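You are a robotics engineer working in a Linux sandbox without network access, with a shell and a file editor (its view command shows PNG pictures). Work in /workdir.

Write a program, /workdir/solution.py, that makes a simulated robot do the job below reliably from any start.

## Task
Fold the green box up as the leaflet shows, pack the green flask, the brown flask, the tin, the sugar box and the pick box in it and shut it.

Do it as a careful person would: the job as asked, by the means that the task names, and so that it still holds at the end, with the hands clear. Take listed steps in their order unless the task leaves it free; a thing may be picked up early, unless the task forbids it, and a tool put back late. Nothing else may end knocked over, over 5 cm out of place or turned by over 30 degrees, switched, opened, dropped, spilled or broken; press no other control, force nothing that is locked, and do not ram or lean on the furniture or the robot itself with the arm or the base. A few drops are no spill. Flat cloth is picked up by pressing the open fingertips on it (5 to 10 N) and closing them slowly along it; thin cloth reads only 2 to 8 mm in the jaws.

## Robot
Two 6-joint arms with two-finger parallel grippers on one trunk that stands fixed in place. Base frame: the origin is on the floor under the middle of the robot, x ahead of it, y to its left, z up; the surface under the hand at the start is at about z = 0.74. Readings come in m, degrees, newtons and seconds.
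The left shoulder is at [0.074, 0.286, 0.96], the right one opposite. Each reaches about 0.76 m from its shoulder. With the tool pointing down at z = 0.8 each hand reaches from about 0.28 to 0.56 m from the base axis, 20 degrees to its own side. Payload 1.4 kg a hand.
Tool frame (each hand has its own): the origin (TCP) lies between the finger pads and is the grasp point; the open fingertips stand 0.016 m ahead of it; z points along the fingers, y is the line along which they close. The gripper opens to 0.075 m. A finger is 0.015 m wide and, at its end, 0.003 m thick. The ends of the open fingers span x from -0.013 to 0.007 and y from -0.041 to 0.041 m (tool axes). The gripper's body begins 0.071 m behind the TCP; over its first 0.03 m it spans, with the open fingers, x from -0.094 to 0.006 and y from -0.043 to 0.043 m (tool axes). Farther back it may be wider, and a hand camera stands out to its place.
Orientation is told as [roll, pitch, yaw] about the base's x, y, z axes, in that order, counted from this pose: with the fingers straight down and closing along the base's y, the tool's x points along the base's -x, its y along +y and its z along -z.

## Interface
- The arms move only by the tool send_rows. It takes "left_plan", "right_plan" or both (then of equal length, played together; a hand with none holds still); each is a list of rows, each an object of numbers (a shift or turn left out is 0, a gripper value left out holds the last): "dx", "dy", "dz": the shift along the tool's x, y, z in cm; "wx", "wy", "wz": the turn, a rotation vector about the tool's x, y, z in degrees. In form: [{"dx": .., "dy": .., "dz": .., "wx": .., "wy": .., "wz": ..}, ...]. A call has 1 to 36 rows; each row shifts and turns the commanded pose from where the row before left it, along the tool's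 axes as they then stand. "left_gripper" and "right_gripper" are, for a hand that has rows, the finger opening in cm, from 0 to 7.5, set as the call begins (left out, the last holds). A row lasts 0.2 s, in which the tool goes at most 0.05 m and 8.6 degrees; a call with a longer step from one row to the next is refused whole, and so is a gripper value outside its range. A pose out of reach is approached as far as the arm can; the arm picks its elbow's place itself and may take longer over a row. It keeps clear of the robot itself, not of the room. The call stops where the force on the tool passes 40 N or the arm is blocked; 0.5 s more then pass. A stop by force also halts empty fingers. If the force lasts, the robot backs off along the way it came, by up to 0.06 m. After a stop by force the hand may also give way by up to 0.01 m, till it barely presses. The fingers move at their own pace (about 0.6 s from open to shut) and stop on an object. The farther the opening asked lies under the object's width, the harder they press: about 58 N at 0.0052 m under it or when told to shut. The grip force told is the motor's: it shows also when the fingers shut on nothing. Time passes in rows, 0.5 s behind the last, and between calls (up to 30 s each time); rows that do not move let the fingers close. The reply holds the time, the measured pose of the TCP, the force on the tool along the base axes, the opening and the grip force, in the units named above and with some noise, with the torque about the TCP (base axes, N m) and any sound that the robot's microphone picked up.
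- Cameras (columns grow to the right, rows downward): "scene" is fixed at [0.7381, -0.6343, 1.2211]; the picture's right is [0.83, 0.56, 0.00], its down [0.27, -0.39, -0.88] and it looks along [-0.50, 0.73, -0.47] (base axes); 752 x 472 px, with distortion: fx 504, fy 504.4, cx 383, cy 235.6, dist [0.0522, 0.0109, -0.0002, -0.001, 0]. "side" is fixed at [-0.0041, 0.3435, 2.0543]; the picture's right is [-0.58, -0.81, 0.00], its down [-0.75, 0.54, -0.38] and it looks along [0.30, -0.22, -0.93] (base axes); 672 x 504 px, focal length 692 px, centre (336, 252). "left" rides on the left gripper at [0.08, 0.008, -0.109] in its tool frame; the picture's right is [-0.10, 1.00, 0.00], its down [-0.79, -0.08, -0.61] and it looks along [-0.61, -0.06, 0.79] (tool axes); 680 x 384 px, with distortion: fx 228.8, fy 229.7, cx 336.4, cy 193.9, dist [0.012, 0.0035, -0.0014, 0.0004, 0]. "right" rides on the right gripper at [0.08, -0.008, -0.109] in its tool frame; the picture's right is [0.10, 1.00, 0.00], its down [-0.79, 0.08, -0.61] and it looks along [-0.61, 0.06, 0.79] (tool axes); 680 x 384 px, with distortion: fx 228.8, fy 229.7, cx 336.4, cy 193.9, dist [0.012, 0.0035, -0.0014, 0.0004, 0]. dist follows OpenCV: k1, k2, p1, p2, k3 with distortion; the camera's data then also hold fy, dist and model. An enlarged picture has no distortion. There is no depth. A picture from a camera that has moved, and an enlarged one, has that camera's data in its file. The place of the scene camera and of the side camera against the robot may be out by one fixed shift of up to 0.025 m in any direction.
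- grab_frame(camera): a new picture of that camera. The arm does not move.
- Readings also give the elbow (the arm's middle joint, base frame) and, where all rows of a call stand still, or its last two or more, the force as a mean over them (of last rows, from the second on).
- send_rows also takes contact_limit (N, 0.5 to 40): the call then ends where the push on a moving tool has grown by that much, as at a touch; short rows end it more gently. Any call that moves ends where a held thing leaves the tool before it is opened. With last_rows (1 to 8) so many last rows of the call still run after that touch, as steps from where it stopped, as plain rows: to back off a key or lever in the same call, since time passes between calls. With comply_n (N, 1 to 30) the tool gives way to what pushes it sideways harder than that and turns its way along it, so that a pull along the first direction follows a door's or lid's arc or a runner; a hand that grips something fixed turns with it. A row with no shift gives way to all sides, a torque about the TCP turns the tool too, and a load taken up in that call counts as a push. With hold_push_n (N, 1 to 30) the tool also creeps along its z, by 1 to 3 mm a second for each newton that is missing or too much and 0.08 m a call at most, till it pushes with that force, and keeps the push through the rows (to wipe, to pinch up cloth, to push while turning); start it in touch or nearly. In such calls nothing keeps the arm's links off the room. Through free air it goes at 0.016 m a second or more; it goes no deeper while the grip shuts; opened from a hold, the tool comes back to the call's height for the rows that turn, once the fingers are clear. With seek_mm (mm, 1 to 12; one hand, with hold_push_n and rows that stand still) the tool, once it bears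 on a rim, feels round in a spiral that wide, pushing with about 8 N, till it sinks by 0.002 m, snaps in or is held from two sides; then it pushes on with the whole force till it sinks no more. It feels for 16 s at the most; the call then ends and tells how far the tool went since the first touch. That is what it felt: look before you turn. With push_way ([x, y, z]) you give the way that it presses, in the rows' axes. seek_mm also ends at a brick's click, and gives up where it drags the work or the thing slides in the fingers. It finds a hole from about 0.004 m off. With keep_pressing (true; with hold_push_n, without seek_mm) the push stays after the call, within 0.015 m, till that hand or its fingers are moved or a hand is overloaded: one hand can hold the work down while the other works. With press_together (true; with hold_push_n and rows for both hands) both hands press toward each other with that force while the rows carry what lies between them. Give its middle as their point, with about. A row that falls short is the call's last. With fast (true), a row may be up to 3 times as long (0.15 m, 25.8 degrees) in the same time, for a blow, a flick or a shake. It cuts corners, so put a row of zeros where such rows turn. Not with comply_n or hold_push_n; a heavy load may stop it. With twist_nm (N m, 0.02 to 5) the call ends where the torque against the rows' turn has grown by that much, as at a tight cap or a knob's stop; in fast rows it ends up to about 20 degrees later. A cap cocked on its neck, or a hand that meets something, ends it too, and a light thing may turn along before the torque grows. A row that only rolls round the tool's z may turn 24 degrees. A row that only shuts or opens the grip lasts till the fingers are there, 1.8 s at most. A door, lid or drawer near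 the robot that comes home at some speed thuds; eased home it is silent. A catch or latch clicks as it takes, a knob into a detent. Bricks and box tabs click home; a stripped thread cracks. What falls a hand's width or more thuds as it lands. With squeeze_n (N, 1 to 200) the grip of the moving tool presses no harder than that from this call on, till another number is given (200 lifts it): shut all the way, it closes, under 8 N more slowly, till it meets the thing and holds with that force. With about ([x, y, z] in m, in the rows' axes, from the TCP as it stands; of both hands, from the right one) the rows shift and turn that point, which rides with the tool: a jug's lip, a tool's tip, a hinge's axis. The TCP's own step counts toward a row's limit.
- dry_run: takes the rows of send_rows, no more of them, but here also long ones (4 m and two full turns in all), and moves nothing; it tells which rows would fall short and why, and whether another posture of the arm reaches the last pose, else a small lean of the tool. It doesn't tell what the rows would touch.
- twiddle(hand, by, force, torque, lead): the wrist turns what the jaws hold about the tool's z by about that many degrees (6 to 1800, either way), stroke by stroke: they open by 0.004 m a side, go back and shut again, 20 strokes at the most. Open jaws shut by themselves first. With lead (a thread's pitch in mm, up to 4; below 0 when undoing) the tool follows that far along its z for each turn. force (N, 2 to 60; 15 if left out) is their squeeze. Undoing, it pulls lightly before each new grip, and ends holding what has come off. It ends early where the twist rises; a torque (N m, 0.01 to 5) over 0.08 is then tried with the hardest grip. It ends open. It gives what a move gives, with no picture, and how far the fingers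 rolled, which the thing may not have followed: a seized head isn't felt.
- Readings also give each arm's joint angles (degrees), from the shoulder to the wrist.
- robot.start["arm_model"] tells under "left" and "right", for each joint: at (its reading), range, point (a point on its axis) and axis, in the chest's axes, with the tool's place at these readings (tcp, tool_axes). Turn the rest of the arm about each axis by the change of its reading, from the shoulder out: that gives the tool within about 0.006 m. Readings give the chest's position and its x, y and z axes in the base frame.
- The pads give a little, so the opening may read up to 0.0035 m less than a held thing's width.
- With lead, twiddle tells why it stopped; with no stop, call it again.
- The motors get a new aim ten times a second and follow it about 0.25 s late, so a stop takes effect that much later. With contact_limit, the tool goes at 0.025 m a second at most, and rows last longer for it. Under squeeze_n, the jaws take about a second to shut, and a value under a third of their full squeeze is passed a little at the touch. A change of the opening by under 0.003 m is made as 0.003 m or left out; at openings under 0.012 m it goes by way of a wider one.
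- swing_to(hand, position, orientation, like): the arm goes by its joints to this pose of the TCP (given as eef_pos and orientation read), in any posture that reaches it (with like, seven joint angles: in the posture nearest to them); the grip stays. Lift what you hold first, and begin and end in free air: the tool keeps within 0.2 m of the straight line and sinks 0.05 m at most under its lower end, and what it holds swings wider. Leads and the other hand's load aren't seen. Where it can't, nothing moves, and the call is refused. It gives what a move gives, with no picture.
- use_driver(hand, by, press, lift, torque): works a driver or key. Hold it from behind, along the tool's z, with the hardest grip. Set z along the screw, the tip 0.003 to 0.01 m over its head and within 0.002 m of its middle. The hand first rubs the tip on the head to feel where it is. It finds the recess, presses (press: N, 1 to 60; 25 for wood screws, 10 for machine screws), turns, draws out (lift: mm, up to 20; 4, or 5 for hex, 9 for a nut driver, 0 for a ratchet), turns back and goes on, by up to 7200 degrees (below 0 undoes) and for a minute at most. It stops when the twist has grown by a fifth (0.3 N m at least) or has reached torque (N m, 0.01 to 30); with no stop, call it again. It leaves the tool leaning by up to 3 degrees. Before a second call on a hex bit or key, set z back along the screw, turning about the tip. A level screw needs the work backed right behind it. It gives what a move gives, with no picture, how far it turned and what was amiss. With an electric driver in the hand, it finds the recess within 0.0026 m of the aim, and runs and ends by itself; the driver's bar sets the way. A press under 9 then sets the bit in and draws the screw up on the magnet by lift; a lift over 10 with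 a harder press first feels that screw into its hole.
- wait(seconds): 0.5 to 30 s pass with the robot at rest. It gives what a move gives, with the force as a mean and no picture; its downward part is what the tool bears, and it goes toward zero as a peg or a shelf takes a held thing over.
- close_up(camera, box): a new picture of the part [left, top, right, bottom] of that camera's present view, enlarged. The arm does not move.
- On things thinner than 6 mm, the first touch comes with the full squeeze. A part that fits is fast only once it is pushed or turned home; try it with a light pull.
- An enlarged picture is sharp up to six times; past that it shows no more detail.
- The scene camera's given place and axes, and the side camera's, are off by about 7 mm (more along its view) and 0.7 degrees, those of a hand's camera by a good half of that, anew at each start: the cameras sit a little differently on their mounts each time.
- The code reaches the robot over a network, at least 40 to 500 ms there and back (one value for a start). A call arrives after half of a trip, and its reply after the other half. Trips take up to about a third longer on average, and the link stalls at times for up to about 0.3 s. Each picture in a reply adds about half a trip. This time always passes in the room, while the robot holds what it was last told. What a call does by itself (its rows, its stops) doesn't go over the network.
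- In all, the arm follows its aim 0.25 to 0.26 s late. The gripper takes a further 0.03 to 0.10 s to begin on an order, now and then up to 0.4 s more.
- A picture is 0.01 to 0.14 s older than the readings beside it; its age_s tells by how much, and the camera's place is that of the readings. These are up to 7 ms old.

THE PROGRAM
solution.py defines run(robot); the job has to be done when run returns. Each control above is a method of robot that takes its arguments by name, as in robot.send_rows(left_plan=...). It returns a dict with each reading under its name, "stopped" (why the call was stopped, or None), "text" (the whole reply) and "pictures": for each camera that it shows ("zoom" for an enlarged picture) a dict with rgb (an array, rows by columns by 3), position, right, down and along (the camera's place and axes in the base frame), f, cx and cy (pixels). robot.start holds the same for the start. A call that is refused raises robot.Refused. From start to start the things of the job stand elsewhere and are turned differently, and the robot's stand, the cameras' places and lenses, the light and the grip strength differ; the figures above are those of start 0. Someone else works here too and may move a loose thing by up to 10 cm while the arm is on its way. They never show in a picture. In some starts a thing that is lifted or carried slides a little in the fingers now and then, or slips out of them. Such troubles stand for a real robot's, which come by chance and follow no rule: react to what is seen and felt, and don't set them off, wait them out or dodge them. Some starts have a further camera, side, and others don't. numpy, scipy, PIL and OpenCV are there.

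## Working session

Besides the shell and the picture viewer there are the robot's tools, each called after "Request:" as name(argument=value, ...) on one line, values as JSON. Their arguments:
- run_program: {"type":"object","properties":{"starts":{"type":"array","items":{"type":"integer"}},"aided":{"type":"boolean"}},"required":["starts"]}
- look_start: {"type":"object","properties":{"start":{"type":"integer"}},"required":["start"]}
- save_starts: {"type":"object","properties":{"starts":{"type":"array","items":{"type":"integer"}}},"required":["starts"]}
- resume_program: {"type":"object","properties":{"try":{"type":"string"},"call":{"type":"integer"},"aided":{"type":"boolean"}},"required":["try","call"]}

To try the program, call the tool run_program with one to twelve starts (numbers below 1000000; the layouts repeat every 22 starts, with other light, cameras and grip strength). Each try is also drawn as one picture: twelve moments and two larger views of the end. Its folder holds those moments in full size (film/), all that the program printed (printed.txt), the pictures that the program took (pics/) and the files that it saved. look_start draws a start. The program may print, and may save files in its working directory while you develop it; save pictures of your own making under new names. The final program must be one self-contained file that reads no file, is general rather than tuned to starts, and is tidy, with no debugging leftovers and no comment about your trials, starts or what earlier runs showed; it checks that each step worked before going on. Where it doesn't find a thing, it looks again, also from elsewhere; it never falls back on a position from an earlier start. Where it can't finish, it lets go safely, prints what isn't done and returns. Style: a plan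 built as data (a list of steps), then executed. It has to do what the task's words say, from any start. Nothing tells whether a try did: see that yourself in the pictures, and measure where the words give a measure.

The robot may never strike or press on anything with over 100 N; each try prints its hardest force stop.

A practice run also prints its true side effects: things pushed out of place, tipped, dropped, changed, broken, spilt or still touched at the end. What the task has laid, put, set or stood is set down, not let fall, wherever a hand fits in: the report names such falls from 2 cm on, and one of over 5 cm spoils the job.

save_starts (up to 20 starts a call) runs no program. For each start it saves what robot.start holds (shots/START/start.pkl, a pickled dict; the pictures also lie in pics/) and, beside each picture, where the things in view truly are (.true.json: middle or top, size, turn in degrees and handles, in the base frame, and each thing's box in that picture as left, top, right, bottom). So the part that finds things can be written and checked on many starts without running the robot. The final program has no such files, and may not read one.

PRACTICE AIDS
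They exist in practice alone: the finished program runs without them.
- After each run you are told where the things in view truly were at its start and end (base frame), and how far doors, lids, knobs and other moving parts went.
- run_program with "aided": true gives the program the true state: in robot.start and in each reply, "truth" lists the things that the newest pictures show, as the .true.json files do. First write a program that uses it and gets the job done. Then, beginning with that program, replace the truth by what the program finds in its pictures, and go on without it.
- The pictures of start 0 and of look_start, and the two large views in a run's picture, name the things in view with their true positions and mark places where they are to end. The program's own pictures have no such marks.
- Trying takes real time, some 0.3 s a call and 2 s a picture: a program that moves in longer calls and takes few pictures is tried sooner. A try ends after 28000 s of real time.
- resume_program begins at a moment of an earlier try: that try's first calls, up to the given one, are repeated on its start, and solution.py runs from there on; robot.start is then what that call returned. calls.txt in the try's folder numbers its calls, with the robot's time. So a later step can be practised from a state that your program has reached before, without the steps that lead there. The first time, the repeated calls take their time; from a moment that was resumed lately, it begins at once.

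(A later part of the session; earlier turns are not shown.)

```bash
cd /workdir && cat src/a_geometry.py src/b_box.py src/e_hands.py
```

```text
"""Folds the green mailer box, packs the five goods in it and shuts it.

The left hand folds and packs; the right hand holds the blank, passes the goods over and
pushes the lid. Both arms are calibrated against the flat blank with their own cameras.
Lengths are in m, angles in degrees and forces in N unless a comment says otherwise.
"""
import itertools
import re
from collections import namedtuple

import cv2
import numpy as np
from scipy import ndimage
from scipy.optimize import least_squares
from scipy.spatial.transform import Rotation

HANDS = ("left", "right")
TABLE = 0.74
UP = np.array([0, 0, 1.])
TIP = np.array([0, 0, .016])          # the fingertips in the tool's frame
DOWN = np.diag([-1., 1., -1.])        # the tool's axes at orientation 0, 0, 0


class Trouble(Exception):
    """Something did not go as meant; the step is begun anew."""


# ---------------------------------------------------------------- poses

def unit(v):
    return np.asarray(v, float) / (np.linalg.norm(v) + 1e-12)


def rot(axis, angle):
    return cv2.Rodrigues(unit(axis) * np.radians(angle))[0]


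def rotvec(R):
    return np.degrees(Rotation.from_matrix(R).as_rotvec())


def pose(R=np.eye(3), p=(0, 0, 0)):
    T = np.eye(4)
    T[:3, :3], T[:3, 3] = R, p
    return T


def planar(x, y, z, yaw=0):
    return pose(rot(UP, yaw), (x, y, z))


def yaw_of(T):
    return np.degrees(np.arctan2(T[1, 0] - T[0, 1], T[0, 0] + T[1, 1]))


def inv(T):
    return pose(T[:3, :3].T, -T[:3, :3].T @ T[:3, 3])


def apply(T, p):
    return np.asarray(p, float) @ T[:3, :3].T + T[:3, 3]


def shifted(T, d):
    return pose(p=d) @ T


def hinged(axis, angle, at):
    R = rot(axis, angle)
    return pose(R, at - R @ at)


def nudge(T, d):
    """T after a shift d[:3] and a turn d[3:] (radians) along its own axes."""
    return T @ pose(Rotation.from_rotvec(d[3:]).as_matrix(), d[:3])


def blend(A, B, t):
    w = Rotation.from_matrix(A[:3, :3].T @ B[:3, :3]).as_rotvec()
    return pose(A[:3, :3] @ Rotation.from_rotvec(w * t).as_matrix(), A[:3, 3] * (1 - t) + B[:3, 3] * t)


def apart(A, B):
    """The distance and the angle between two poses."""
    D = inv(A) @ B
    return np.linalg.norm(D[:3, 3]), np.linalg.norm(rotvec(D[:3, :3]))


def tool(z, x):
    z = unit(z)
    x = unit(x - z * np.dot(x, z))
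    return np.column_stack([x, np.cross(z, x), z])


def attitude(azimuth, a=0, b=0):
    """Fingers down, the camera toward the azimuth, the hand's top leaning by a toward x and by b toward y."""
    return Rotation.from_rotvec(np.radians([-b, a, 0])).as_matrix() @ tool(-UP, rot(UP, azimuth)[:, 0])


def tip_pose(R, p, y=0):
    """The tool's pose with the point y beside the middle of the fingertips at p."""
    return pose(R, np.asarray(p, float) - R @ (0, y, TIP[2]))


# ---------------------------------------------------------------- arms

LIMITS = np.array([[-148, 173], [-88, 118], [2, 175], [-88, 88], [2, 178], [-118, 118.]])
STIFFNESS = np.array([80, 80, 80, 10, 10, 10])      # N m per radian
SAG = np.array([0, .09, .13, .35, .7, 0])           # unread give, degrees per N m
LATER = np.array([0, 0, 0, .09, .09, .09])          # s by which the wrist lags the big joints


def sign_of(h):
    return 1 if h == "left" else -1


def foot(h):
    return np.array([.06, .3 * sign_of(h), .96])


def read_pose(reply, h):
    R = Rotation.from_euler("xyz", reply[h + "_orientation"], degrees=True).as_matrix()
    return pose(R @ DOWN, reply[h + "_eef_pos"])


def chain(h, q):
    """The tool's pose at the joint angles q, and a point on and the direction of each joint's axis."""
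    s = sign_of(h)
    points = foot(h) + [[0, 0, 0], [.02, 0, 0], [.02, 0, .264], [-.04, 0, .509], [-.04, 0, .583], [-.04, 0, .583]]
    axes = np.array([[0, 0, -s], [0, 1, 0], [0, 1, 0], [0, 1, 0], [-s, 0, 0], [0, 1, 0.]])
    M, P, A = np.eye(4), [], []
    for p, a, angle in zip(points, axes, q):
        P.append(apply(M, p))
        A.append(M[:3, :3] @ a)
        M = M @ hinged(a, angle, p)
    return M @ pose(tool((0, -s, 0), (1, 0, 0)), (.064, .1337 * s, 1.543)), np.array(P), np.array(A)


def fk(h, q):
    return chain(h, q)[0]


def ik(h, T):
    """The joint angles for a pose of the tool, and their least margin to a limit."""
    s, x, z = sign_of(h), T[:3, 0], T[:3, 2]
    wrist = T[:3, 3] - .044 * x - .1663 * z - foot(h)
    out = unit(wrist * [1, 1, 0])
    pitch = np.arctan2(z @ out, z[2])
    pitch += 2 * np.pi * (pitch < -1)
    r, height = wrist @ out - .02 - .074 * np.sin(pitch), wrist[2] - .074 * np.cos(pitch)
    upper, fore, d = .264, np.hypot(.06, .245), np.hypot(r, height)
    bend = np.arccos(np.clip((d * d - upper ** 2 - fore ** 2) / (2 * upper * fore), -1, 1))
    q2 = np.arctan2(r, height) - np.arctan2(fore * np.sin(bend), upper + fore * np.cos(bend))
    q3 = bend + np.arctan2(.06, .245)
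    q5 = np.arccos(np.clip(-s * z @ np.cross(UP, out), -1, 1))
    across = np.cos(pitch) * out - np.sin(pitch) * UP
    q6 = np.arctan2(-s * np.cross(across, x) @ z, across @ x)
    q = np.degrees([-s * np.arctan2(out[1], out[0]), q2, q3, pitch - q2 - q3, q5, q6])
    return q, min((q - LIMITS[:, 0]).min(), (LIMITS[:, 1] - q).min(), (upper + fore - d) * 1000)


def weight(h, q):
    """The torque of the arm's own weight on each joint."""
    T, P, A = chain(h, q)
    links = list(zip((1.5, 1, .5, .9), [*(P[1:4] + P[2:5]) / 2, P[4] + T[:3, 2] * .05]))
    torques = [sum(A[j] @ np.cross(at - P[j], -9.81 * mass * UP) for mass, at in links[j - 1:]) for j in range(1, 5)]
    return np.array([0, *torques, 0])


def strain(h, q, load):
    """How far the joints' aim must lie beyond q to exert load: a force (base axes) and its place (tool axes)."""
    T, P, A = chain(h, q)
    return np.degrees(np.cross(A, apply(T, load[3:]) - P) @ load[:3] / STIFFNESS)


def friction(h, q, load):
    """By how much each joint trails its aim, and by how much it sags."""
    own = weight(h, q)
    net = own - np.radians(strain(h, q, load)) * STIFFNESS
    return [.35, .15, .15, .7, .65, .6] + np.abs(net) * [.15, .15, .19, 1, 1, 0], own * [0, .03, .06, 0, 0, 0]


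def camera_mount(h):
    s = sign_of(h)
    return pose(tool((-.61, -.06 * s, .79), (-.0977 * s, .9952, 0)), (.08, .008 * s, -.109))


class Arm:
    """Where a hand truly is for given joint readings, as learnt from its camera's views.

    The offsets of the joints, of the arm's foot and of the camera's mount are fitted; what they
    leave over is kept as a smooth function of the joint angles.
    """
    PRIOR = np.r_[2, 2, 2, 5, 2, 2, 20, 20, 12, .4, .4, 4, 4, 4, .5, .5, .5]      # degrees and mm
    SPREAD = np.array([5, 2, 1.5, .2, .2, .2])
    NOISE = np.array([.8, .8, .8, .2, .2, .2])

    def __init__(self, h):
        self.h, self.x, self.seen, self.rest = h, np.zeros(17), [], None

    @staticmethod
    def likeness(A, B):
        return np.exp(-.5 * (((A[:, None] - B[None]) / [35, 25, 25, 50, 70, 200]) ** 2).sum(-1))

    def rigid(self, q, x):
        base = pose(p=foot(self.h) - .04 * UP)
        return nudge(base, np.r_[x[6:9] / 1000, np.radians(x[9:11]), 0]) @ inv(base) @ fk(self.h, q + x[:6])

    def mount(self, x=None):
        x = self.x if x is None else x
        return nudge(camera_mount(self.h), np.r_[x[11:14] / 1000, np.radians(x[14:])])

    def true_pose(self, q):
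        T = self.rigid(q + weight(self.h, q) * SAG, self.x)
        if self.rest is None:
            return T
        d = (self.likeness(q[None], self.rest[0]) @ self.rest[1])[0]
        return pose(Rotation.from_rotvec(np.radians(d[3:])).as_matrix() @ T[:3, :3], T[:3, 3] + d[:3] / 1000)

    def joints_for(self, T):
        aim = T
        for _ in range(4):
            q = ik(self.h, aim)[0]
            true, read = self.true_pose(q), fk(self.h, q)
            aim = pose(T[:3, :3] @ true[:3, :3].T @ read[:3, :3], read[:3, 3] + T[:3, 3] - true[:3, 3])
        return ik(self.h, aim)

    def learn(self, q, camera):
        self.seen.append((q, q + weight(self.h, q) * SAG, camera))
        Q = np.array([s[0] for s in self.seen])
        spreads = [self.likeness(Q, Q) * s ** 2 + np.eye(len(Q)) * n ** 2 for s, n in zip(self.SPREAD, self.NOISE)]
        whiten = [np.linalg.inv(np.linalg.cholesky(K)) for K in spreads]

        def errors(x):
            pairs = [(C @ inv(self.mount(x)), self.rigid(sagged, x)) for _, sagged, C in self.seen]
            return np.array([np.r_[(A - B)[:3, 3] * 1000, rotvec(A[:3, :3] @ B[:3, :3].T)] for A, B in pairs]).T

        def misfit(x):
            return np.concatenate([W @ e for W, e in zip(whiten, errors(x))] + [x / self.PRIOR])

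        self.x = least_squares(misfit, self.x, max_nfev=3).x
        left_over = zip(self.SPREAD, spreads, errors(self.x))
        self.rest = Q, np.column_stack([s ** 2 * np.linalg.solve(K, e) for s, K, e in left_over])


# ---------------------------------------------------------------- the box
# Its frame lies in the middle of the base: u runs away from the robot, v toward the front wall.

THICK = .0028
Panel = namedtuple("Panel", "parent at axis outline")


def make_panels():
    """The blank's panels, from their measures in mm: each with its crease and its outline."""
    def both(half):
        return half + [(-u, v) for u, v in half[::-1]]

    table = {
        "base": (None, (0, 0), (0, 0), both([(106.4, -81.6), (106.4, 81.8)])),
        "front": ("base", (0, 81.8), (1, 0), both([(107.8, 81.8), (107.8, 135)])),
        "top": ("front", (0, 135), (1, 0), both([(103.6, 135), (103.6, 142)])),
        "inner": ("top", (0, 142), (1, 0),
                  both([(103.3, 142), (100.3, 192.2), (77, 192.2), (74.5, 195.5), (44, 195.5), (41.5, 192.2)])),
        "back": ("base", (0, -81.6), (-1, 0), both([(106.4, -134.6), (106.4, -81.6)])),
        "lid": ("back", (0, -134.6), (-1, 0), both([(102.4, -287.5), (102.4, -134.6)])),
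        "flap": ("lid", (0, -287.5), (-1, 0), both([(85.3, -331.5), (98, -287.5)]))}
    wall = [(106.4, -78.3), (159.5, -78.3), (159.5, 78.3), (106.4, 78.3)]
    ear = [(110, 78.3), (157.5, 78.3), (157.5, 118), (147.5, 138), (110, 138)]
    wing = [(101.9, -280.7), (146.8, -262), (146.8, -189.5), (137.5, -171), (129, -158), (120, -148.8),
            (110.5, -142.8), (101.9, -140.8)]
    for side, s in (("far", 1), ("near", -1)):
        def mirrored(points, t=1):
            return [(s * u, t * v) for u, v in points][::s * t]
        table[side] = ("base", (s * 106.4, 0), (0, -s), mirrored(wall))
        table[side + " front ear"] = (side, (s * 133, 78.3), (1, 0), mirrored(ear))
        table[side + " back ear"] = (side, (s * 133, -78.3), (-1, 0), mirrored(ear, -1))
        table[side + " wing"] = ("lid", (s * 101.9, -211), (0, -s), mirrored(wing))
    return {name: Panel(parent, np.array([*at, 0]) / 1000, np.array([*axis, 0.]),
                        np.array([(u, v, 0) for u, v in outline]) / 1000)
            for name, (parent, at, axis, outline) in table.items()}


PANELS = make_panels()
NAMES = list(PANELS)
FLAT = dict.fromkeys(NAMES[1:], 0.)


def frames(B, angles):
    """The pose of each panel of a box that stands at B."""
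    F = {"base": B}
    for name in NAMES[1:]:
        panel = PANELS[name]
        F[name] = F[panel.parent] @ hinged(panel.axis, angles.get(name, 0), panel.at)
    return F


def hangs_on(name, other):
    return name is not None and (name == other or hangs_on(PANELS[name].parent, other))


def inside(outline, P):
    a, b = outline[:, None], np.roll(outline, -1, 0)[:, None]
    x, y = P[None, :, 0], P[None, :, 1]
    at = (b[..., 0] - a[..., 0]) * (y - a[..., 1]) / (b[..., 1] - a[..., 1] + 1e-12) + a[..., 0]
    return (((a[..., 1] > y) != (b[..., 1] > y)) & (x < at)).sum(0) % 2 == 1


def first_hit(F, eye, P):
    """Where the rays from eye through the points P first meet a panel, as a share of the way to P."""
    first = np.full(len(P), np.inf)
    for name, panel in PANELS.items():
        I = inv(F[name])
        e = apply(I, eye)
        d = apply(I, P) - e
        t = -e[2] / np.where(np.abs(d[:, 2]) < 1e-9, 1e-9, d[:, 2])
        first = np.where((t > 0) & (t < first) & inside(panel.outline, e + d * t[:, None]), t, first)
    return first


class Marks:
    """Points along the panels' outlines and on their faces, to compare with a picture."""

    def __init__(self):
        edge, face = [], []
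        for i, (name, panel) in enumerate(PANELS.items()):
            joined = [p.outline for n, p in PANELS.items() if n == panel.parent or p.parent == name]
            for a, b in zip(panel.outline, np.roll(panel.outline, -1, 0)):
                count, along = round(np.linalg.norm(b - a) / .006), unit(b - a)
                out = np.cross(along, UP)
                for s in (np.arange(count) + .5) / count if count > 1 else ():
                    p = a + (b - a) * s
                    edge.append((i, *p, *along, *out, not any(inside(o, p[None] + out * .005)[0] for o in joined)))
            low, high = panel.outline.min(0), panel.outline.max(0)
            grid = np.array([(u, v, 0) for u in np.arange(low[0] + .007, high[0] - .004, .013)
                             for v in np.arange(low[1] + .007, high[1] - .004, .013)]).reshape(-1, 3)
            face += [(i, *p) for p in grid[inside(panel.outline, grid)]]
        edge, face = np.array(edge), np.array(face)
        self.panel, self.cut = edge[:, 0].astype(int), edge[:, 10] > 0
        self.point, self.along, self.out = edge[:, 1:4], edge[:, 4:7], edge[:, 7:10]
        self.face_panel, self.face = face[:, 0].astype(int), face[:, 1:]
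        self.hangs = np.array([[hangs_on(name, other) for other in NAMES] for name in NAMES])

    def faces(self, F):
        T = np.array([F[name] for name in NAMES])[self.face_panel]
        return np.einsum("nij,nj->ni", T[:, :3, :3], self.face) + T[:, :3, 3]


MARKS = Marks()


class Crease:
    """A panel's crease as it lies in the room, at a place along it."""

    def __init__(self, F, name, along):
        panel = PANELS[name]
        parent, flat = F[panel.parent], np.cross(UP, panel.axis)
        self.length = ((panel.outline - panel.at) @ flat).max()
        self.at = apply(parent, np.where(panel.axis != 0, along, panel.at))
        self.flat, self.up, self.axis = (parent[:3, :3] @ d for d in (flat, UP, panel.axis))

    def out(self, angle):
        """The direction from the crease along the panel, folded by that angle."""
        return rot(self.axis, angle) @ self.flat

    def inward(self, angle):
        """The direction in which the panel folds on."""
        return rot(self.axis, angle) @ self.up


# ---------------------------------------------------------------- moving the hands

# A stretch of a hand's path: the pose at its end (None to stay), the force that the fingers are to exert
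# there, the speed, whether the joints take the shortest way, the rows of rest after it, and where the force bears.
Way = namedtuple("Way", "pose force speed free rest at", defaults=(None, np.zeros(3), .1, False, 0, TIP))


class Hands:
    """Moves the hands along true poses, making up for the friction and the give of the joints."""

    def __init__(self, robot):
        self.robot, self.reply, self.clicks, self.carried = robot, robot.start, 0, None
        self.arm = {h: Arm(h) for h in HANDS}
        self.sent, self.aim, self.lead, self.load = {}, {}, {}, {}
        for h in HANDS:
            self.resync(h)

    def resync(self, h):
        self.sent[h], self.aim[h] = read_pose(self.reply, h), self.joints(h)
        self.lead[h], self.load[h] = np.zeros(6), np.r_[0, 0, 0, TIP]

    def joints(self, h):
        return ik(h, read_pose(self.reply, h))[0]

    def now(self, h):
        return self.arm[h].true_pose(self.joints(h))

    def goal(self, h):
        return self.arm[h].true_pose(self.aim[h])

    def width(self, h):
        return self.reply[h + "_gripper_width"]

    def felt(self, h):
        """The force that the fingers exert, as the give of the joints tells it."""
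        q = self.joints(h)
        T, points, axes = chain(h, q)
        trail, sag = friction(h, q, self.load[h])
        give = ik(h, self.sent[h])[0] - q - self.lead[h] * trail + sag
        yielding = np.degrees(np.cross(axes, apply(T, self.load[h][3:]) - points) / STIFFNESS[:, None])
        return np.linalg.lstsq(yielding / trail[:, None], give / trail, rcond=None)[0]

    def command(self, h, q, load, rate=0):
        """The pose to ask for so that the joints come to q under that load."""
        trail, sag = friction(h, q, load)
        q = q + self.lead[h] * trail - sag + strain(h, q, load) + LATER * rate
        return fk(h, np.clip(q, LIMITS[:, 0] + .3, LIMITS[:, 1] - .3))

    def track(self, h, ways):
        """The joint angles and the load for each row along the ways."""
        rows, last = [(self.aim[h], self.load[h])], self.goal(h)
        for way in ways:
            to, (q0, load0) = last if way.pose is None else way.pose, rows[-1]
            if way.free:
                q1, margin = self.arm[h].joints_for(to)
                count = int(np.abs((q1 - q0) / [4, 4, 5, 6, 6, 8]).max()) + 1
                part = [(q, margin) for q in np.linspace(q0, q1, count + 1)[1:]]
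            else:
                distance, angle = apart(last, to)
                count = int(max(distance / way.speed, angle / 35, np.linalg.norm(way.force - load0[:3]) / 35) / .2) + 1
                part = [self.arm[h].joints_for(blend(last, to, (k + 1) / count)) for k in range(count)]
            if min(margin for _, margin in part) < -4:
                raise Trouble(f"the {h} hand does not reach so far")
            rows += [(q, load0 + (np.r_[way.force, way.at] - load0) * (k + 1) / count) for k, (q, _) in enumerate(part)]
            rows += rows[-1:] * way.rest
            last = to
        return rows[1:]

    def go(self, ways, widths=None, **options):
        """Moves each hand along its list of ways, both at once, and sets the given openings."""
        tracks = {h: self.track(h, ways[h]) for h in ways}
        count = max(map(len, tracks.values()))
        poses = {h: [] for h in tracks}
        for h, rows in tracks.items():
            rows = rows + rows[-1:] * (count + 1 - len(rows))
            for (q, load), (after, _) in zip(rows, rows[1:]):
                self.lead[h] = np.clip(self.lead[h] + 6 * (q - self.aim[h]), -1, 1)
                self.aim[h], self.load[h] = q, load
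                poses[h].append(self.command(h, q, load, (after - q) / .2))
        options.update({h + "_gripper": float(np.clip(w * 100, 0, 7.5)) for h, w in (widths or {}).items()})
        self.send(poses, options)

    def send(self, poses, options):
        rows, last = [], self.sent
        for row in zip(*poses.values()):
            row = dict(zip(poses, row))
            count = int(max(max(np.divide(apart(last[h], row[h]), (.048, 8.4))) for h in row)) + 1
            rows += [{h: blend(last[h], row[h], (k + 1) / count) for h in row} for k in range(count)]
            last = row
        for first in range(0, len(rows), 36):
            part = rows[first:first + 36]
            steps = {h: [inv(a[h]) @ b[h] for a, b in zip([self.sent] + part, part)] for h in poses}
            reply = self.robot.send_rows(**options, **{h + "_plan": [
                dict(zip(("dx", "dy", "dz", "wx", "wy", "wz"), map(float, [*D[:3, 3] * 100, *rotvec(D[:3, :3])])))
                for D in steps[h]] for h in steps})
            self.sent = {**self.sent, **part[-1]}
            self.take(reply)
            stop = self.reply["stopped"]
            if stop and "left the tool" in stop and not self.carried:
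                done = first + int(re.search(r"row (\d+)", stop).group(1)) - 1
                rest = {h: [row.get(h, self.sent[h]) for row in rows[done:]] for h in HANDS}
                self.sent = {h: read_pose(self.reply, h) for h in HANDS}
                return self.send({h: [blend(self.sent[h], rest[h][0], t) for t in (.3, .6)] + rest[h] for h in HANDS}, options)
            why = stop or next((line for line in self.reply["text"].splitlines() if "out of reach" in line), None)
            if why:
                for h in HANDS if stop else poses:
                    self.resync(h)
                raise Trouble(why)

    def take(self, reply):
        self.reply = reply
        self.clicks += str(reply.get("heard")).count("click")

    def dwell(self, seconds):
        self.take(self.robot.wait(seconds=seconds))

    def settle(self, h):
        """Works off what the friction has left of the way."""
        for _ in range(2):
            if apart(self.now(h), self.goal(h))[0] > .0025:
                short = self.aim[h] - self.joints(h)
                more = self.lead[h] + short / friction(h, self.aim[h], self.load[h])[0]
                turned = np.where(short * self.lead[h] > 0, more, np.sign(short) * .75)
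                self.lead[h] = np.where(np.abs(short) < .1, self.lead[h], turned)
                self.send({h: [self.command(h, self.aim[h], self.load[h])] * 2}, {})

    def eased(self, h, T):
        """T, leaning about the fingertips toward the shoulder as far as the arm needs."""
        tip = apply(T, TIP)
        for lean in range(0, 60, 2):
            leaning = tip_pose(rot(np.cross(tip - foot(h), UP), lean) @ T[:3, :3], tip)
            q = self.arm[h].joints_for(leaning)[0]
            if q[2] > 38 and q[3] < 84:
                break
        return leaning

    def over(self, h, T, height):
        """The ways up from where the hand is, across at that height over the table, and down to T."""
        def high(T):
            return self.eased(h, shifted(T, UP * max(0, TABLE + height - apply(T, TIP)[2])))
        return [Way(), Way(high(self.goal(h))), Way(high(T), free=True), Way(T, speed=.08)]
```

```bash
cd /workdir && cat src/c_seeing.py src/d_goods.py
```

```text
# ---------------------------------------------------------------- seeing the box

def camera_pose(picture):
    U, _, V = np.linalg.svd(np.column_stack([picture["right"], picture["down"], picture["along"]]))
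    return pose(U @ V, picture["position"])


def project(picture, C, P):
    """The pixels at which a camera at C sees the points P; far outside for what lies behind it."""
    Q = apply(inv(C), P)
    x, y = (np.where(Q[..., 2] > .01, Q[..., i] / np.maximum(Q[..., 2], .01), 99) for i in (0, 1))
    k1, k2, p1, p2, k3 = picture.get("dist", (0,) * 5)
    r = np.minimum(x * x + y * y, 4)
    x, y = x * k + 2 * p1 * x * y + p2 * (r + 2 * x * x), y * k + p1 * (r + 2 * y * y) + 2 * p2 * x * y
    return np.stack([picture["f"] * x + picture["cx"], picture.get("fy", picture["f"]) * y + picture["cy"]], -1)


def rays(picture, xy):
    K = np.array([[picture["f"], 0, picture["cx"]], [0, picture.get("fy", picture["f"]), picture["cy"]], [0, 0, 1]])
    dist = np.array(picture.get("dist", (0,) * 5), float)
    flat = cv2.undistortPoints(np.asarray(xy, float).reshape(-1, 1, 2), K, dist)[:, 0]
    return np.column_stack([flat, np.ones(len(flat))])


def sample(image, xy):
    xy = np.clip(xy, -99, 9999).astype(np.float32)
    return cv2.remap(image, xy[..., 0], xy[..., 1], cv2.INTER_LINEAR, borderMode=cv2.BORDER_CONSTANT)


def dot(a, b):
    return (a * b).sum(-1)


def hand_hulls(width):
    """The corners of convex pieces that cover a hand, in its tool frame (given in mm from the fingertips)."""
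    w = width * 500
    fingers = [[(x, s * (w + y), up) for up, back, thick in ((-2, -9, 4), (60, -94, 28), (84, -94, 30)) for x in (8, back)
                for y in (-1, thick)] for s in (-1, 1)]
    body = itertools.product((10, -96), (-52, 52), (83, 105))
    wrist = itertools.product((0, -90), (-45, 45), (105, 260))
    return [np.array(list(piece)) * [.001, .001, -.001] + TIP for piece in (*fingers, body, wrist)]


class Sight:
    """A picture, the pose of its camera, and which of its pixels are green or hidden by the given convex pieces."""

    def __init__(self, picture, C, hiding=()):
        self.picture, self.C = picture, C
        r, g, b = cv2.split(cv2.GaussianBlur(picture["rgb"].astype(np.float32), (0, 0), .8))
        self.greenness = g - (r + b) / 2
        self.green = ((g > 1.14 * r + 2) & (g > 1.04 * b + 2) & (g > 20)).astype(np.uint8)
        self.open = np.zeros(g.shape, np.float32)
        self.open[3:-3, 3:-3] = 1
        for piece in hiding:
            xy = project(picture, C, piece)
            xy = xy[np.abs(xy).max(1) < 3000]
            if len(xy) > 2:
                cv2.fillConvexPoly(self.open, cv2.convexHull(np.round(xy).astype(np.int32)), 0)
        self.open = cv2.erode(self.open, np.ones((5, 5), np.uint8))
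        self.vote = self.open * (2. * self.green - 1).astype(np.float32)

    def edges(self, C, F, reach, only=True):
        """The marks at which a green face should end, with how far off and how clearly it does so."""
        eye, T = C[:3, 3], np.array([F[name] for name in NAMES])[MARKS.panel]
        P, along, out = (np.einsum("nij,nj->ni", T[:, :3, :3], v) for v in (MARKS.point, MARKS.along, MARKS.out))
        facing = T[:, :3, 2] * np.sign(dot(eye - T[:, :3, 3], T[:, :3, 2]))[:, None]
        P = P + T[:, :3, 3] + facing * THICK / 2
        xy = project(self.picture, C, P)
        broadside = dot(facing, eye - P) > .1 * np.linalg.norm(eye - P, axis=1)
        i = np.flatnonzero((sample(self.open, xy[None])[0] > .9) & broadside & only)
        P, along, out, facing, xy = P[i], along[i], out[i], facing[i], xy[i]
        slope = np.stack([(project(self.picture, C, P + e * 1e-4) - xy) / 1e-4 for e in np.eye(3)], 1)
        n = np.einsum("ni,nij->nj", along, slope)[:, ::-1] * [1, -1]
        n /= np.linalg.norm(n, axis=1, keepdims=True) + 1e-12
        slope = np.einsum("nij,nj->ni", slope, n)
        flip = np.sign(dot(slope, out))[:, None]
        n, slope = n * flip, slope * flip
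        aside = slope / (dot(slope, slope)[:, None] + 1e-12)
        gap = np.maximum(3, .004 * np.linalg.norm(slope, axis=1))[:, None]
        free = np.isinf(first_hit(F, eye, P + aside * gap)) & np.isinf(first_hit(F, eye, P + aside * gap * 2))
        rim = MARKS.cut[i] & (-dot(slope, facing) * THICK > 1.2) & (P[:, 2] > F["base"][2, 3] + .008)
        keep = free | rim & (first_hit(F, eye, P + out * .001) > .985)
        i, P, xy, n, slope = i[keep], P[keep], xy[keep], n[keep], slope[keep]
        if not len(i):
            return i, P, slope, np.zeros(0), np.zeros(0)
        steps = np.arange(-reach - 2, reach + 2.1, .5)
        line = xy[:, None] + n[:, None] * steps[None, :, None]
        profile, seen = sample(self.greenness, line), sample(self.open, line) > .9
        drop = (profile[:, :-4] - profile[:, 4:]) * seen[:, :-4] * seen[:, 4:]
        clear = np.clip(drop / (.3 * np.maximum(profile[:, :-4], 0) + 3), 0, 1.5)
        j = np.clip((clear * np.exp(-.5 * (steps[2:-2] / (.8 * reach + 1)) ** 2)).argmax(1), 2, len(steps) - 7)
        rows = np.arange(len(i))
        near = np.maximum(drop[rows[:, None], j[:, None] + np.arange(-2, 3)], 0) ** 2 + 1e-9
        off = steps[j + 2] + near @ np.arange(-1, 1.1, .5) / near.sum(1)
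        return i, P, slope, off, np.clip(clear[rows, j] * 1.5 - .5, 0, 1)

    def covered(self, C, F):
        """How much green and how much else the box covers in the picture, in patches of about a mark's worth."""
        mask = np.zeros(self.green.shape, np.uint8)
        for name, panel in PANELS.items():
            xy = project(self.picture, C, apply(F[name], panel.outline))
            xy = xy[np.abs(xy).max(1) < 3000]
            if len(xy) > 2:
                cv2.fillPoly(mask, [np.round(xy).astype(np.int32)], 1)
        votes = self.vote[mask > 0]
        return (votes > 0).sum() / 80, (votes < 0).sum() / 80

    def evidence(self, C, F, name):
        """How well a panel, and what hangs on it, lies where the picture shows it."""
        _, _, _, off, clear = self.edges(C, F, 4, MARKS.hangs[MARKS.panel, NAMES.index(name)])
        return (clear / (1 + (off / 4) ** 2) - .3).sum() + np.subtract(*self.covered(C, F))

    def fit(self, start, B, angles, spread, reaches=(12, 8, 5, 3, 3), camera=(.0015, .3), box=(.01, 3)):
        """Fits the box's place, its folds and the camera's pose, each as free as its spread lets it."""
        prior = np.r_[[box[0]] * 2, np.radians(box[1]), [camera[0]] * 3, [np.radians(camera[1])] * 3,
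                      np.radians([spread.get(name, .01) for name in NAMES[1:]])]
        x = np.zeros(len(prior))

        def state():
            turned = pose(Rotation.from_rotvec(x[6:9]).as_matrix() @ start[:3, :3], start[:3, 3] + x[3:6])
            return (shifted(B, (x[0], x[1], 0)) @ pose(rot(UP, np.degrees(x[2]))), turned,
                    {name: angles[name] + d for name, d in zip(NAMES[1:], np.degrees(x[9:]))})

        for reach in reaches:
            place, C, folds = state()
            F = frames(place, folds)
            i, P, slope, off, clear = self.edges(C, F, reach)
            hinges = [dot(slope, np.cross(F[name][:3, :3] @ PANELS[name].axis, P - apply(F[name], PANELS[name].at)))
                      * MARKS.hangs[MARKS.panel[i], k] for k, name in enumerate(NAMES) if k]
            J = np.column_stack([slope[:, :2], dot(slope, np.cross(UP, P - place[:3, 3])), -slope,
                                 -np.cross(P - C[:3, 3], slope), *hinges])
            step, left = np.zeros(len(x)), off
            for scale in (1, .6, .35, .35):
                w = .4 * clear / (1 + (left / (reach * scale + .3)) ** 2) ** 2
                H = J.T @ (J * w[:, None]) + np.diag(prior ** -2.)
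                step = np.linalg.solve(H, J.T @ (w * off) - x / prior ** 2)
                left = off - J @ step
            x += step
        place, C, folds = state()
        good = (clear > .3) & (np.abs(left) < 1.3)
        doubt = np.sqrt(np.diag(np.linalg.inv(H)))
        green, other = self.covered(C, frames(place, folds))
        return Fit(place, C, folds, dict(zip(NAMES[1:], np.degrees(doubt[9:]))), good.sum(), good.sum() / max(len(good), 1),
                   green / (green + other + 1), good.sum() - .3 * len(good) + green - other)

    def search(self, B, angles, span=.13, turn=36):
        """The places round B at which the box would cover the most green, the best first."""
        P = MARKS.faces(frames(np.eye(4), angles))[::2]
        grid = np.array([(u, v, 0) for u in np.arange(-span, span + .001, .01) for v in np.arange(-span, span + .001, .01)])
        found = []
        for yaw in range(-turn, turn + 1, 4):
            turned = B @ pose(rot(UP, yaw))
            score = sample(self.vote, project(self.picture, self.C, apply(turned, P)[None] + grid[:, None])).sum(1)
            found.append((score.max(), shifted(turned, grid[score.argmax()])))
        return [place for _, place in sorted(found, key=lambda f: -f[0])]

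    def refold(self, C, B, angles, names):
        """The angles with each named fold set to where the picture speaks most for it."""
        angles = dict(angles)
        for name in names:
            tried = np.arange(0, 106, 4.)
            angles[name] = max(tried, key=lambda a: self.evidence(C, frames(B, {**angles, name: a}), name))
        return angles


class Fit(namedtuple("Fit", "place camera angles doubt count share cover merit")):
    """A fitted box, with the count and the share of its edge marks that were met and how green its faces are."""

    @property
    def sound(self):
        return self.count >= 25 and self.share > .55 and self.cover > .7


def flat_distances():
    """The signed distance to the flat blank's outline, on a grid of 1 mm."""
    mask = np.zeros((800, 1000), np.uint8)
    for panel in PANELS.values():
        cv2.fillPoly(mask, [np.round((panel.outline[:, 1::-1] * 1000 + [550, 400]) * 16).astype(np.int32)], 1, shift=4)
    mask = cv2.morphologyEx(mask, cv2.MORPH_CLOSE, np.ones((7, 7), np.uint8))
    return (cv2.distanceTransform(1 - mask, cv2.DIST_L2, 5) - cv2.distanceTransform(mask, cv2.DIST_L2, 5)) / 1000


FLAT_DISTANCES = flat_distances()


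def find_blank(sight, guess=None):
    """The camera's pose in the frame of the flat blank, or None if the picture does not show the blank."""
    count, labels, stats, _ = cv2.connectedComponentsWithStats(
        cv2.morphologyEx(sight.green, cv2.MORPH_CLOSE, np.ones((5, 5), np.uint8)))
    if count < 2:
        return None
    blob = (labels == 1 + stats[1:, 4].argmax()).astype(np.uint8)
    xy = max(cv2.findContours(blob, cv2.RETR_EXTERNAL, cv2.CHAIN_APPROX_NONE)[0], key=len)[:, 0]
    light = sight.picture["rgb"].mean(2)
    dark = ((light < .62 * np.median(light[blob > 0])) & (blob == 0)).astype(np.uint8)
    dark = cv2.dilate(cv2.morphologyEx(dark, cv2.MORPH_OPEN, np.ones((6, 6), np.uint8)), np.ones((9, 9), np.uint8))
    xy = xy[(sight.open[xy[:, 1], xy[:, 0]] > 0) & (dark[xy[:, 1], xy[:, 0]] == 0)]
    if len(xy) < 80:
        return None
    body = np.argwhere(blob)[:, ::-1]
    border, body = (rays(sight.picture, p[::max(1, len(p) // n)]) for p, n in ((xy, 250), (body, 150)))

    def on_card(X, D):
        d = D @ X[:3, :3].T
        return X[:3, 3] + d * ((THICK / 2 - X[2, 3]) / np.minimum(d[:, 2], -.03))[:, None]

    def distance(X, D):
        return ndimage.map_coordinates(FLAT_DISTANCES, (on_card(X, D)[:, :2] * 1000 + [400, 550]).T, order=1, mode="nearest")

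    def moved(x, X):
        return planar(x[0], x[1], x[6], x[2]) @ nudge(X, np.r_[0, 0, 0, np.radians(x[3:6])])

    def misfit(x, X):
        X = moved(x, X)
        return np.r_[distance(X, border), np.maximum(distance(X, body), 0), x[3:6] * .001, x[6] * .3]

    if guess is None:
        X = shifted(sight.C, -TABLE * UP)
        X = shifted(X, -np.percentile(on_card(X, border), (3, 97), 0).mean(0) * [1, 1, 0])
        seeds = [planar(0, v, 0, yaw) @ X for yaw in range(0, 360, 30) for v in (-.13, -.065, 0)]
    else:
        seeds = [inv(guess) @ sight.C]
    found = []
    for X in seeds:
        x = np.zeros(7)
        for scale in (.03, .01, .004):
            x = least_squares(misfit, x, args=(X,), loss="cauchy", f_scale=scale, max_nfev=15,
                              x_scale=[.01, .01, 2, 2, 2, 2, .01]).x
        r = misfit(x, X)
        found.append((np.mean(np.abs(r[:len(border)]) < .003) - np.mean(r[len(border):-4] > .003), moved(x, X)))
    X = max(found, key=lambda f: f[0])[1]
    fit = sight.fit(X, np.eye(4), FLAT, {}, (6, 4, 3, 3), camera=(.02, 6), box=(1e-6, 1e-4))
    return fit.camera if fit.count > 60 and fit.share > .5 and fit.cover > .75 else None


# ---------------------------------------------------------------- seeing the goods
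# A good's frame lies in the middle of its underside, x along its length (toward a flask's cap).

BOARD = .008
SURE = .33        # the least match of a good that is taken as seen


class Good(namedtuple("Good", "length width height colour label hold squeeze")):
    """A good's size and colours, where along its length it is held, and how hard."""

    @property
    def outline(self):
        if self.length == self.width:
            return np.array([rot(UP, angle)[:, 0] for angle in range(0, 360, 30)]) * self.width / 2
        return np.array([(1, 1, 0), (-1, 1, 0), (-1, -1, 0), (1, -1, 0)]) * [self.length / 2, self.width / 2, 0]

    @property
    def hull(self):
        return np.vstack([self.outline * 1.1, self.outline * 1.1 + self.height * UP])


GOODS = {"green flask": Good(.094, .04, .02, "olive", "purple", -.012, 14),
         "brown flask": Good(.094, .04, .02, "brown", "black", -.012, 14),
         "tin": Good(.049, .049, .019, "red", None, 0, 9),
         "sugar box": Good(.056, .04, .02, "white", None, 0, 5),
         "pick box": Good(.085, .028, .018, "yellow", None, 0, 5)}


def colour_maps(rgb):
    """For each colour of the goods and their board, how much each pixel has it, from 0 to 1."""
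    f = cv2.GaussianBlur(rgb.astype(np.float32), (0, 0), .6) + 1
    grey = f[(f.min(2) > .8 * f.max(2)) & (f.max(2) > 70) & (f.max(2) < 245)]
    grey = np.median(grey, 0) if len(grey) else np.full(3, 150, np.float32)
    hue, strength, light = cv2.split(cv2.cvtColor(f / grey, cv2.COLOR_RGB2HSV))

    def over(x, low, high):
        return np.clip((x - low) / (high - low), 0, 1)

    def tone(low, high, least):
        return over(np.abs((hue - (low + high) / 2 + 180) % 360 - 180), (high - low) / 2 + 3, (high - low) / 2 - 3) \
            * over(strength, least - .06, least + .06)

    pale = cv2.morphologyEx(f.min(2), cv2.MORPH_CLOSE, np.ones((5, 5), np.uint8))
    around = cv2.medianBlur(np.clip(f.max(2), 0, 255).astype(np.uint8), 151).astype(np.float32) + 1
    return {"red": tone(-18, 9, .22), "brown": tone(6, 24, .38), "tan": tone(24, 43, .25), "yellow": tone(45, 62, .3),
            "olive": tone(63, 110, .3), "purple": tone(252, 325, .2),
            "black": over(strength, .42, .3) * over(f.max(2) / around, .85, .65),
            "white": over(strength, .25, .17) * over(pale / around, .85, 1.1)}


def good_shape(good):
    """Points on a good's body, on its label and in a band round it, and the weight of each."""
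    x, y = (a.ravel() for a in np.meshgrid(np.arange(-.06, .0601, .004), np.arange(-.036, .0361, .003)))

    def beyond(low, high, half):
        return np.maximum(np.abs(x - (low + high) / 2) - (high - low) / 2, np.abs(y) - half)

    label, cap = np.zeros(len(x), bool), np.zeros(len(x), bool)
    if good.label:
        outside, label, cap = beyond(-.047, .019, .02), beyond(-.034, .006, .011) < 0, beyond(.03, .047, .007) < 0
        body = (outside < 0) & (beyond(-.038, .01, .014) > 0)
        outside = np.minimum(outside, beyond(0, .047, .008))
    else:
        square = beyond(-good.length / 2, good.length / 2, good.width / 2)
        outside = np.hypot(x, y) - good.width / 2 if good.length == good.width else square
        body = outside < 0
    band, share = (outside > .003) & (outside < .01), .55 if good.label else 1
    parts = [(good.colour, body, share), (good.colour, band, -.8), (good.label, label, .3), ("brown", cap, .15)]
    return [(colour, np.column_stack([x[m], y[m]]), w) for colour, m, w in parts if m.any()], np.column_stack([x[band], y[band]])


def find_good(sight, name, near, span, B):
    """The pose of a good that lies within span of a place, and how well it matches (1 at best)."""
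    if not hasattr(sight, "colours"):
        sight.colours = colour_maps(sight.picture["rgb"])
    good, cell, eye = GOODS[name], .0015, sight.C[:3, 3]
    parts, band = good_shape(good)
    half = int((span + .08) / cell)
    offsets = np.stack(np.meshgrid(*[np.arange(-half, half + 1)] * 2, [0], indexing="ij"), -1)[:, :, 0] * cell
    middle = np.array([near[0], near[1], TABLE + (BOARD + good.height) / 2])
    xy = project(sight.picture, sight.C, middle + offsets)
    maps = {colour: sample(sight.colours[colour] * sight.open, xy) for colour in {"tan", *(p[0] for p in parts)}}

    def mean(image, cells, points, yaw):
        at = cells[:, None] + np.round(points @ rot(UP, yaw)[:2, :2].T / cell).astype(int)
        return image[at[..., 0], at[..., 1]].mean(1)

    def best(centre, reach, stride, yaws):
        cells = centre + np.array(list(itertools.product(range(-reach, reach + 1, stride), repeat=2)))
        scores = np.array([sum(w * mean(maps[colour], cells, points, yaw) for colour, points, w in parts) for yaw in yaws])
        top = np.argwhere(scores > scores.max() - .015)
        top = top[np.abs(cells[top[:, 1]] - cells[scores.max(0).argmax()]).max(1) < 6]
        top = top[np.abs(yaws[top[:, 0]] - yaws[scores.max(1).argmax()]) < 13]
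        return scores.max(), cells[top[:, 1]].mean(0), yaws[top[:, 0]].mean()

    turn = 360 if good.label else 1 if good.length == good.width else 180
    _, centre, yaw = best(np.array([half, half]), int(span / cell), 3, np.arange(0, turn, 12))
    score, centre, yaw = best(np.round(centre).astype(int), 4, 1, yaw + np.arange(-12, 13, 2))
    base = TABLE + BOARD * (mean(maps["tan"], np.round(centre).astype(int)[None], band, yaw)[0] > .2)
    ray = middle + [*(centre - half) * cell, 0] - eye
    if inside(PANELS["base"].outline, apply(inv(B), [eye + ray]))[0]:
        base = TABLE + THICK
    at = eye + ray * (base + good.height / 2 - eye[2]) / ray[2]
    return planar(at[0], at[1], base, yaw), score
```

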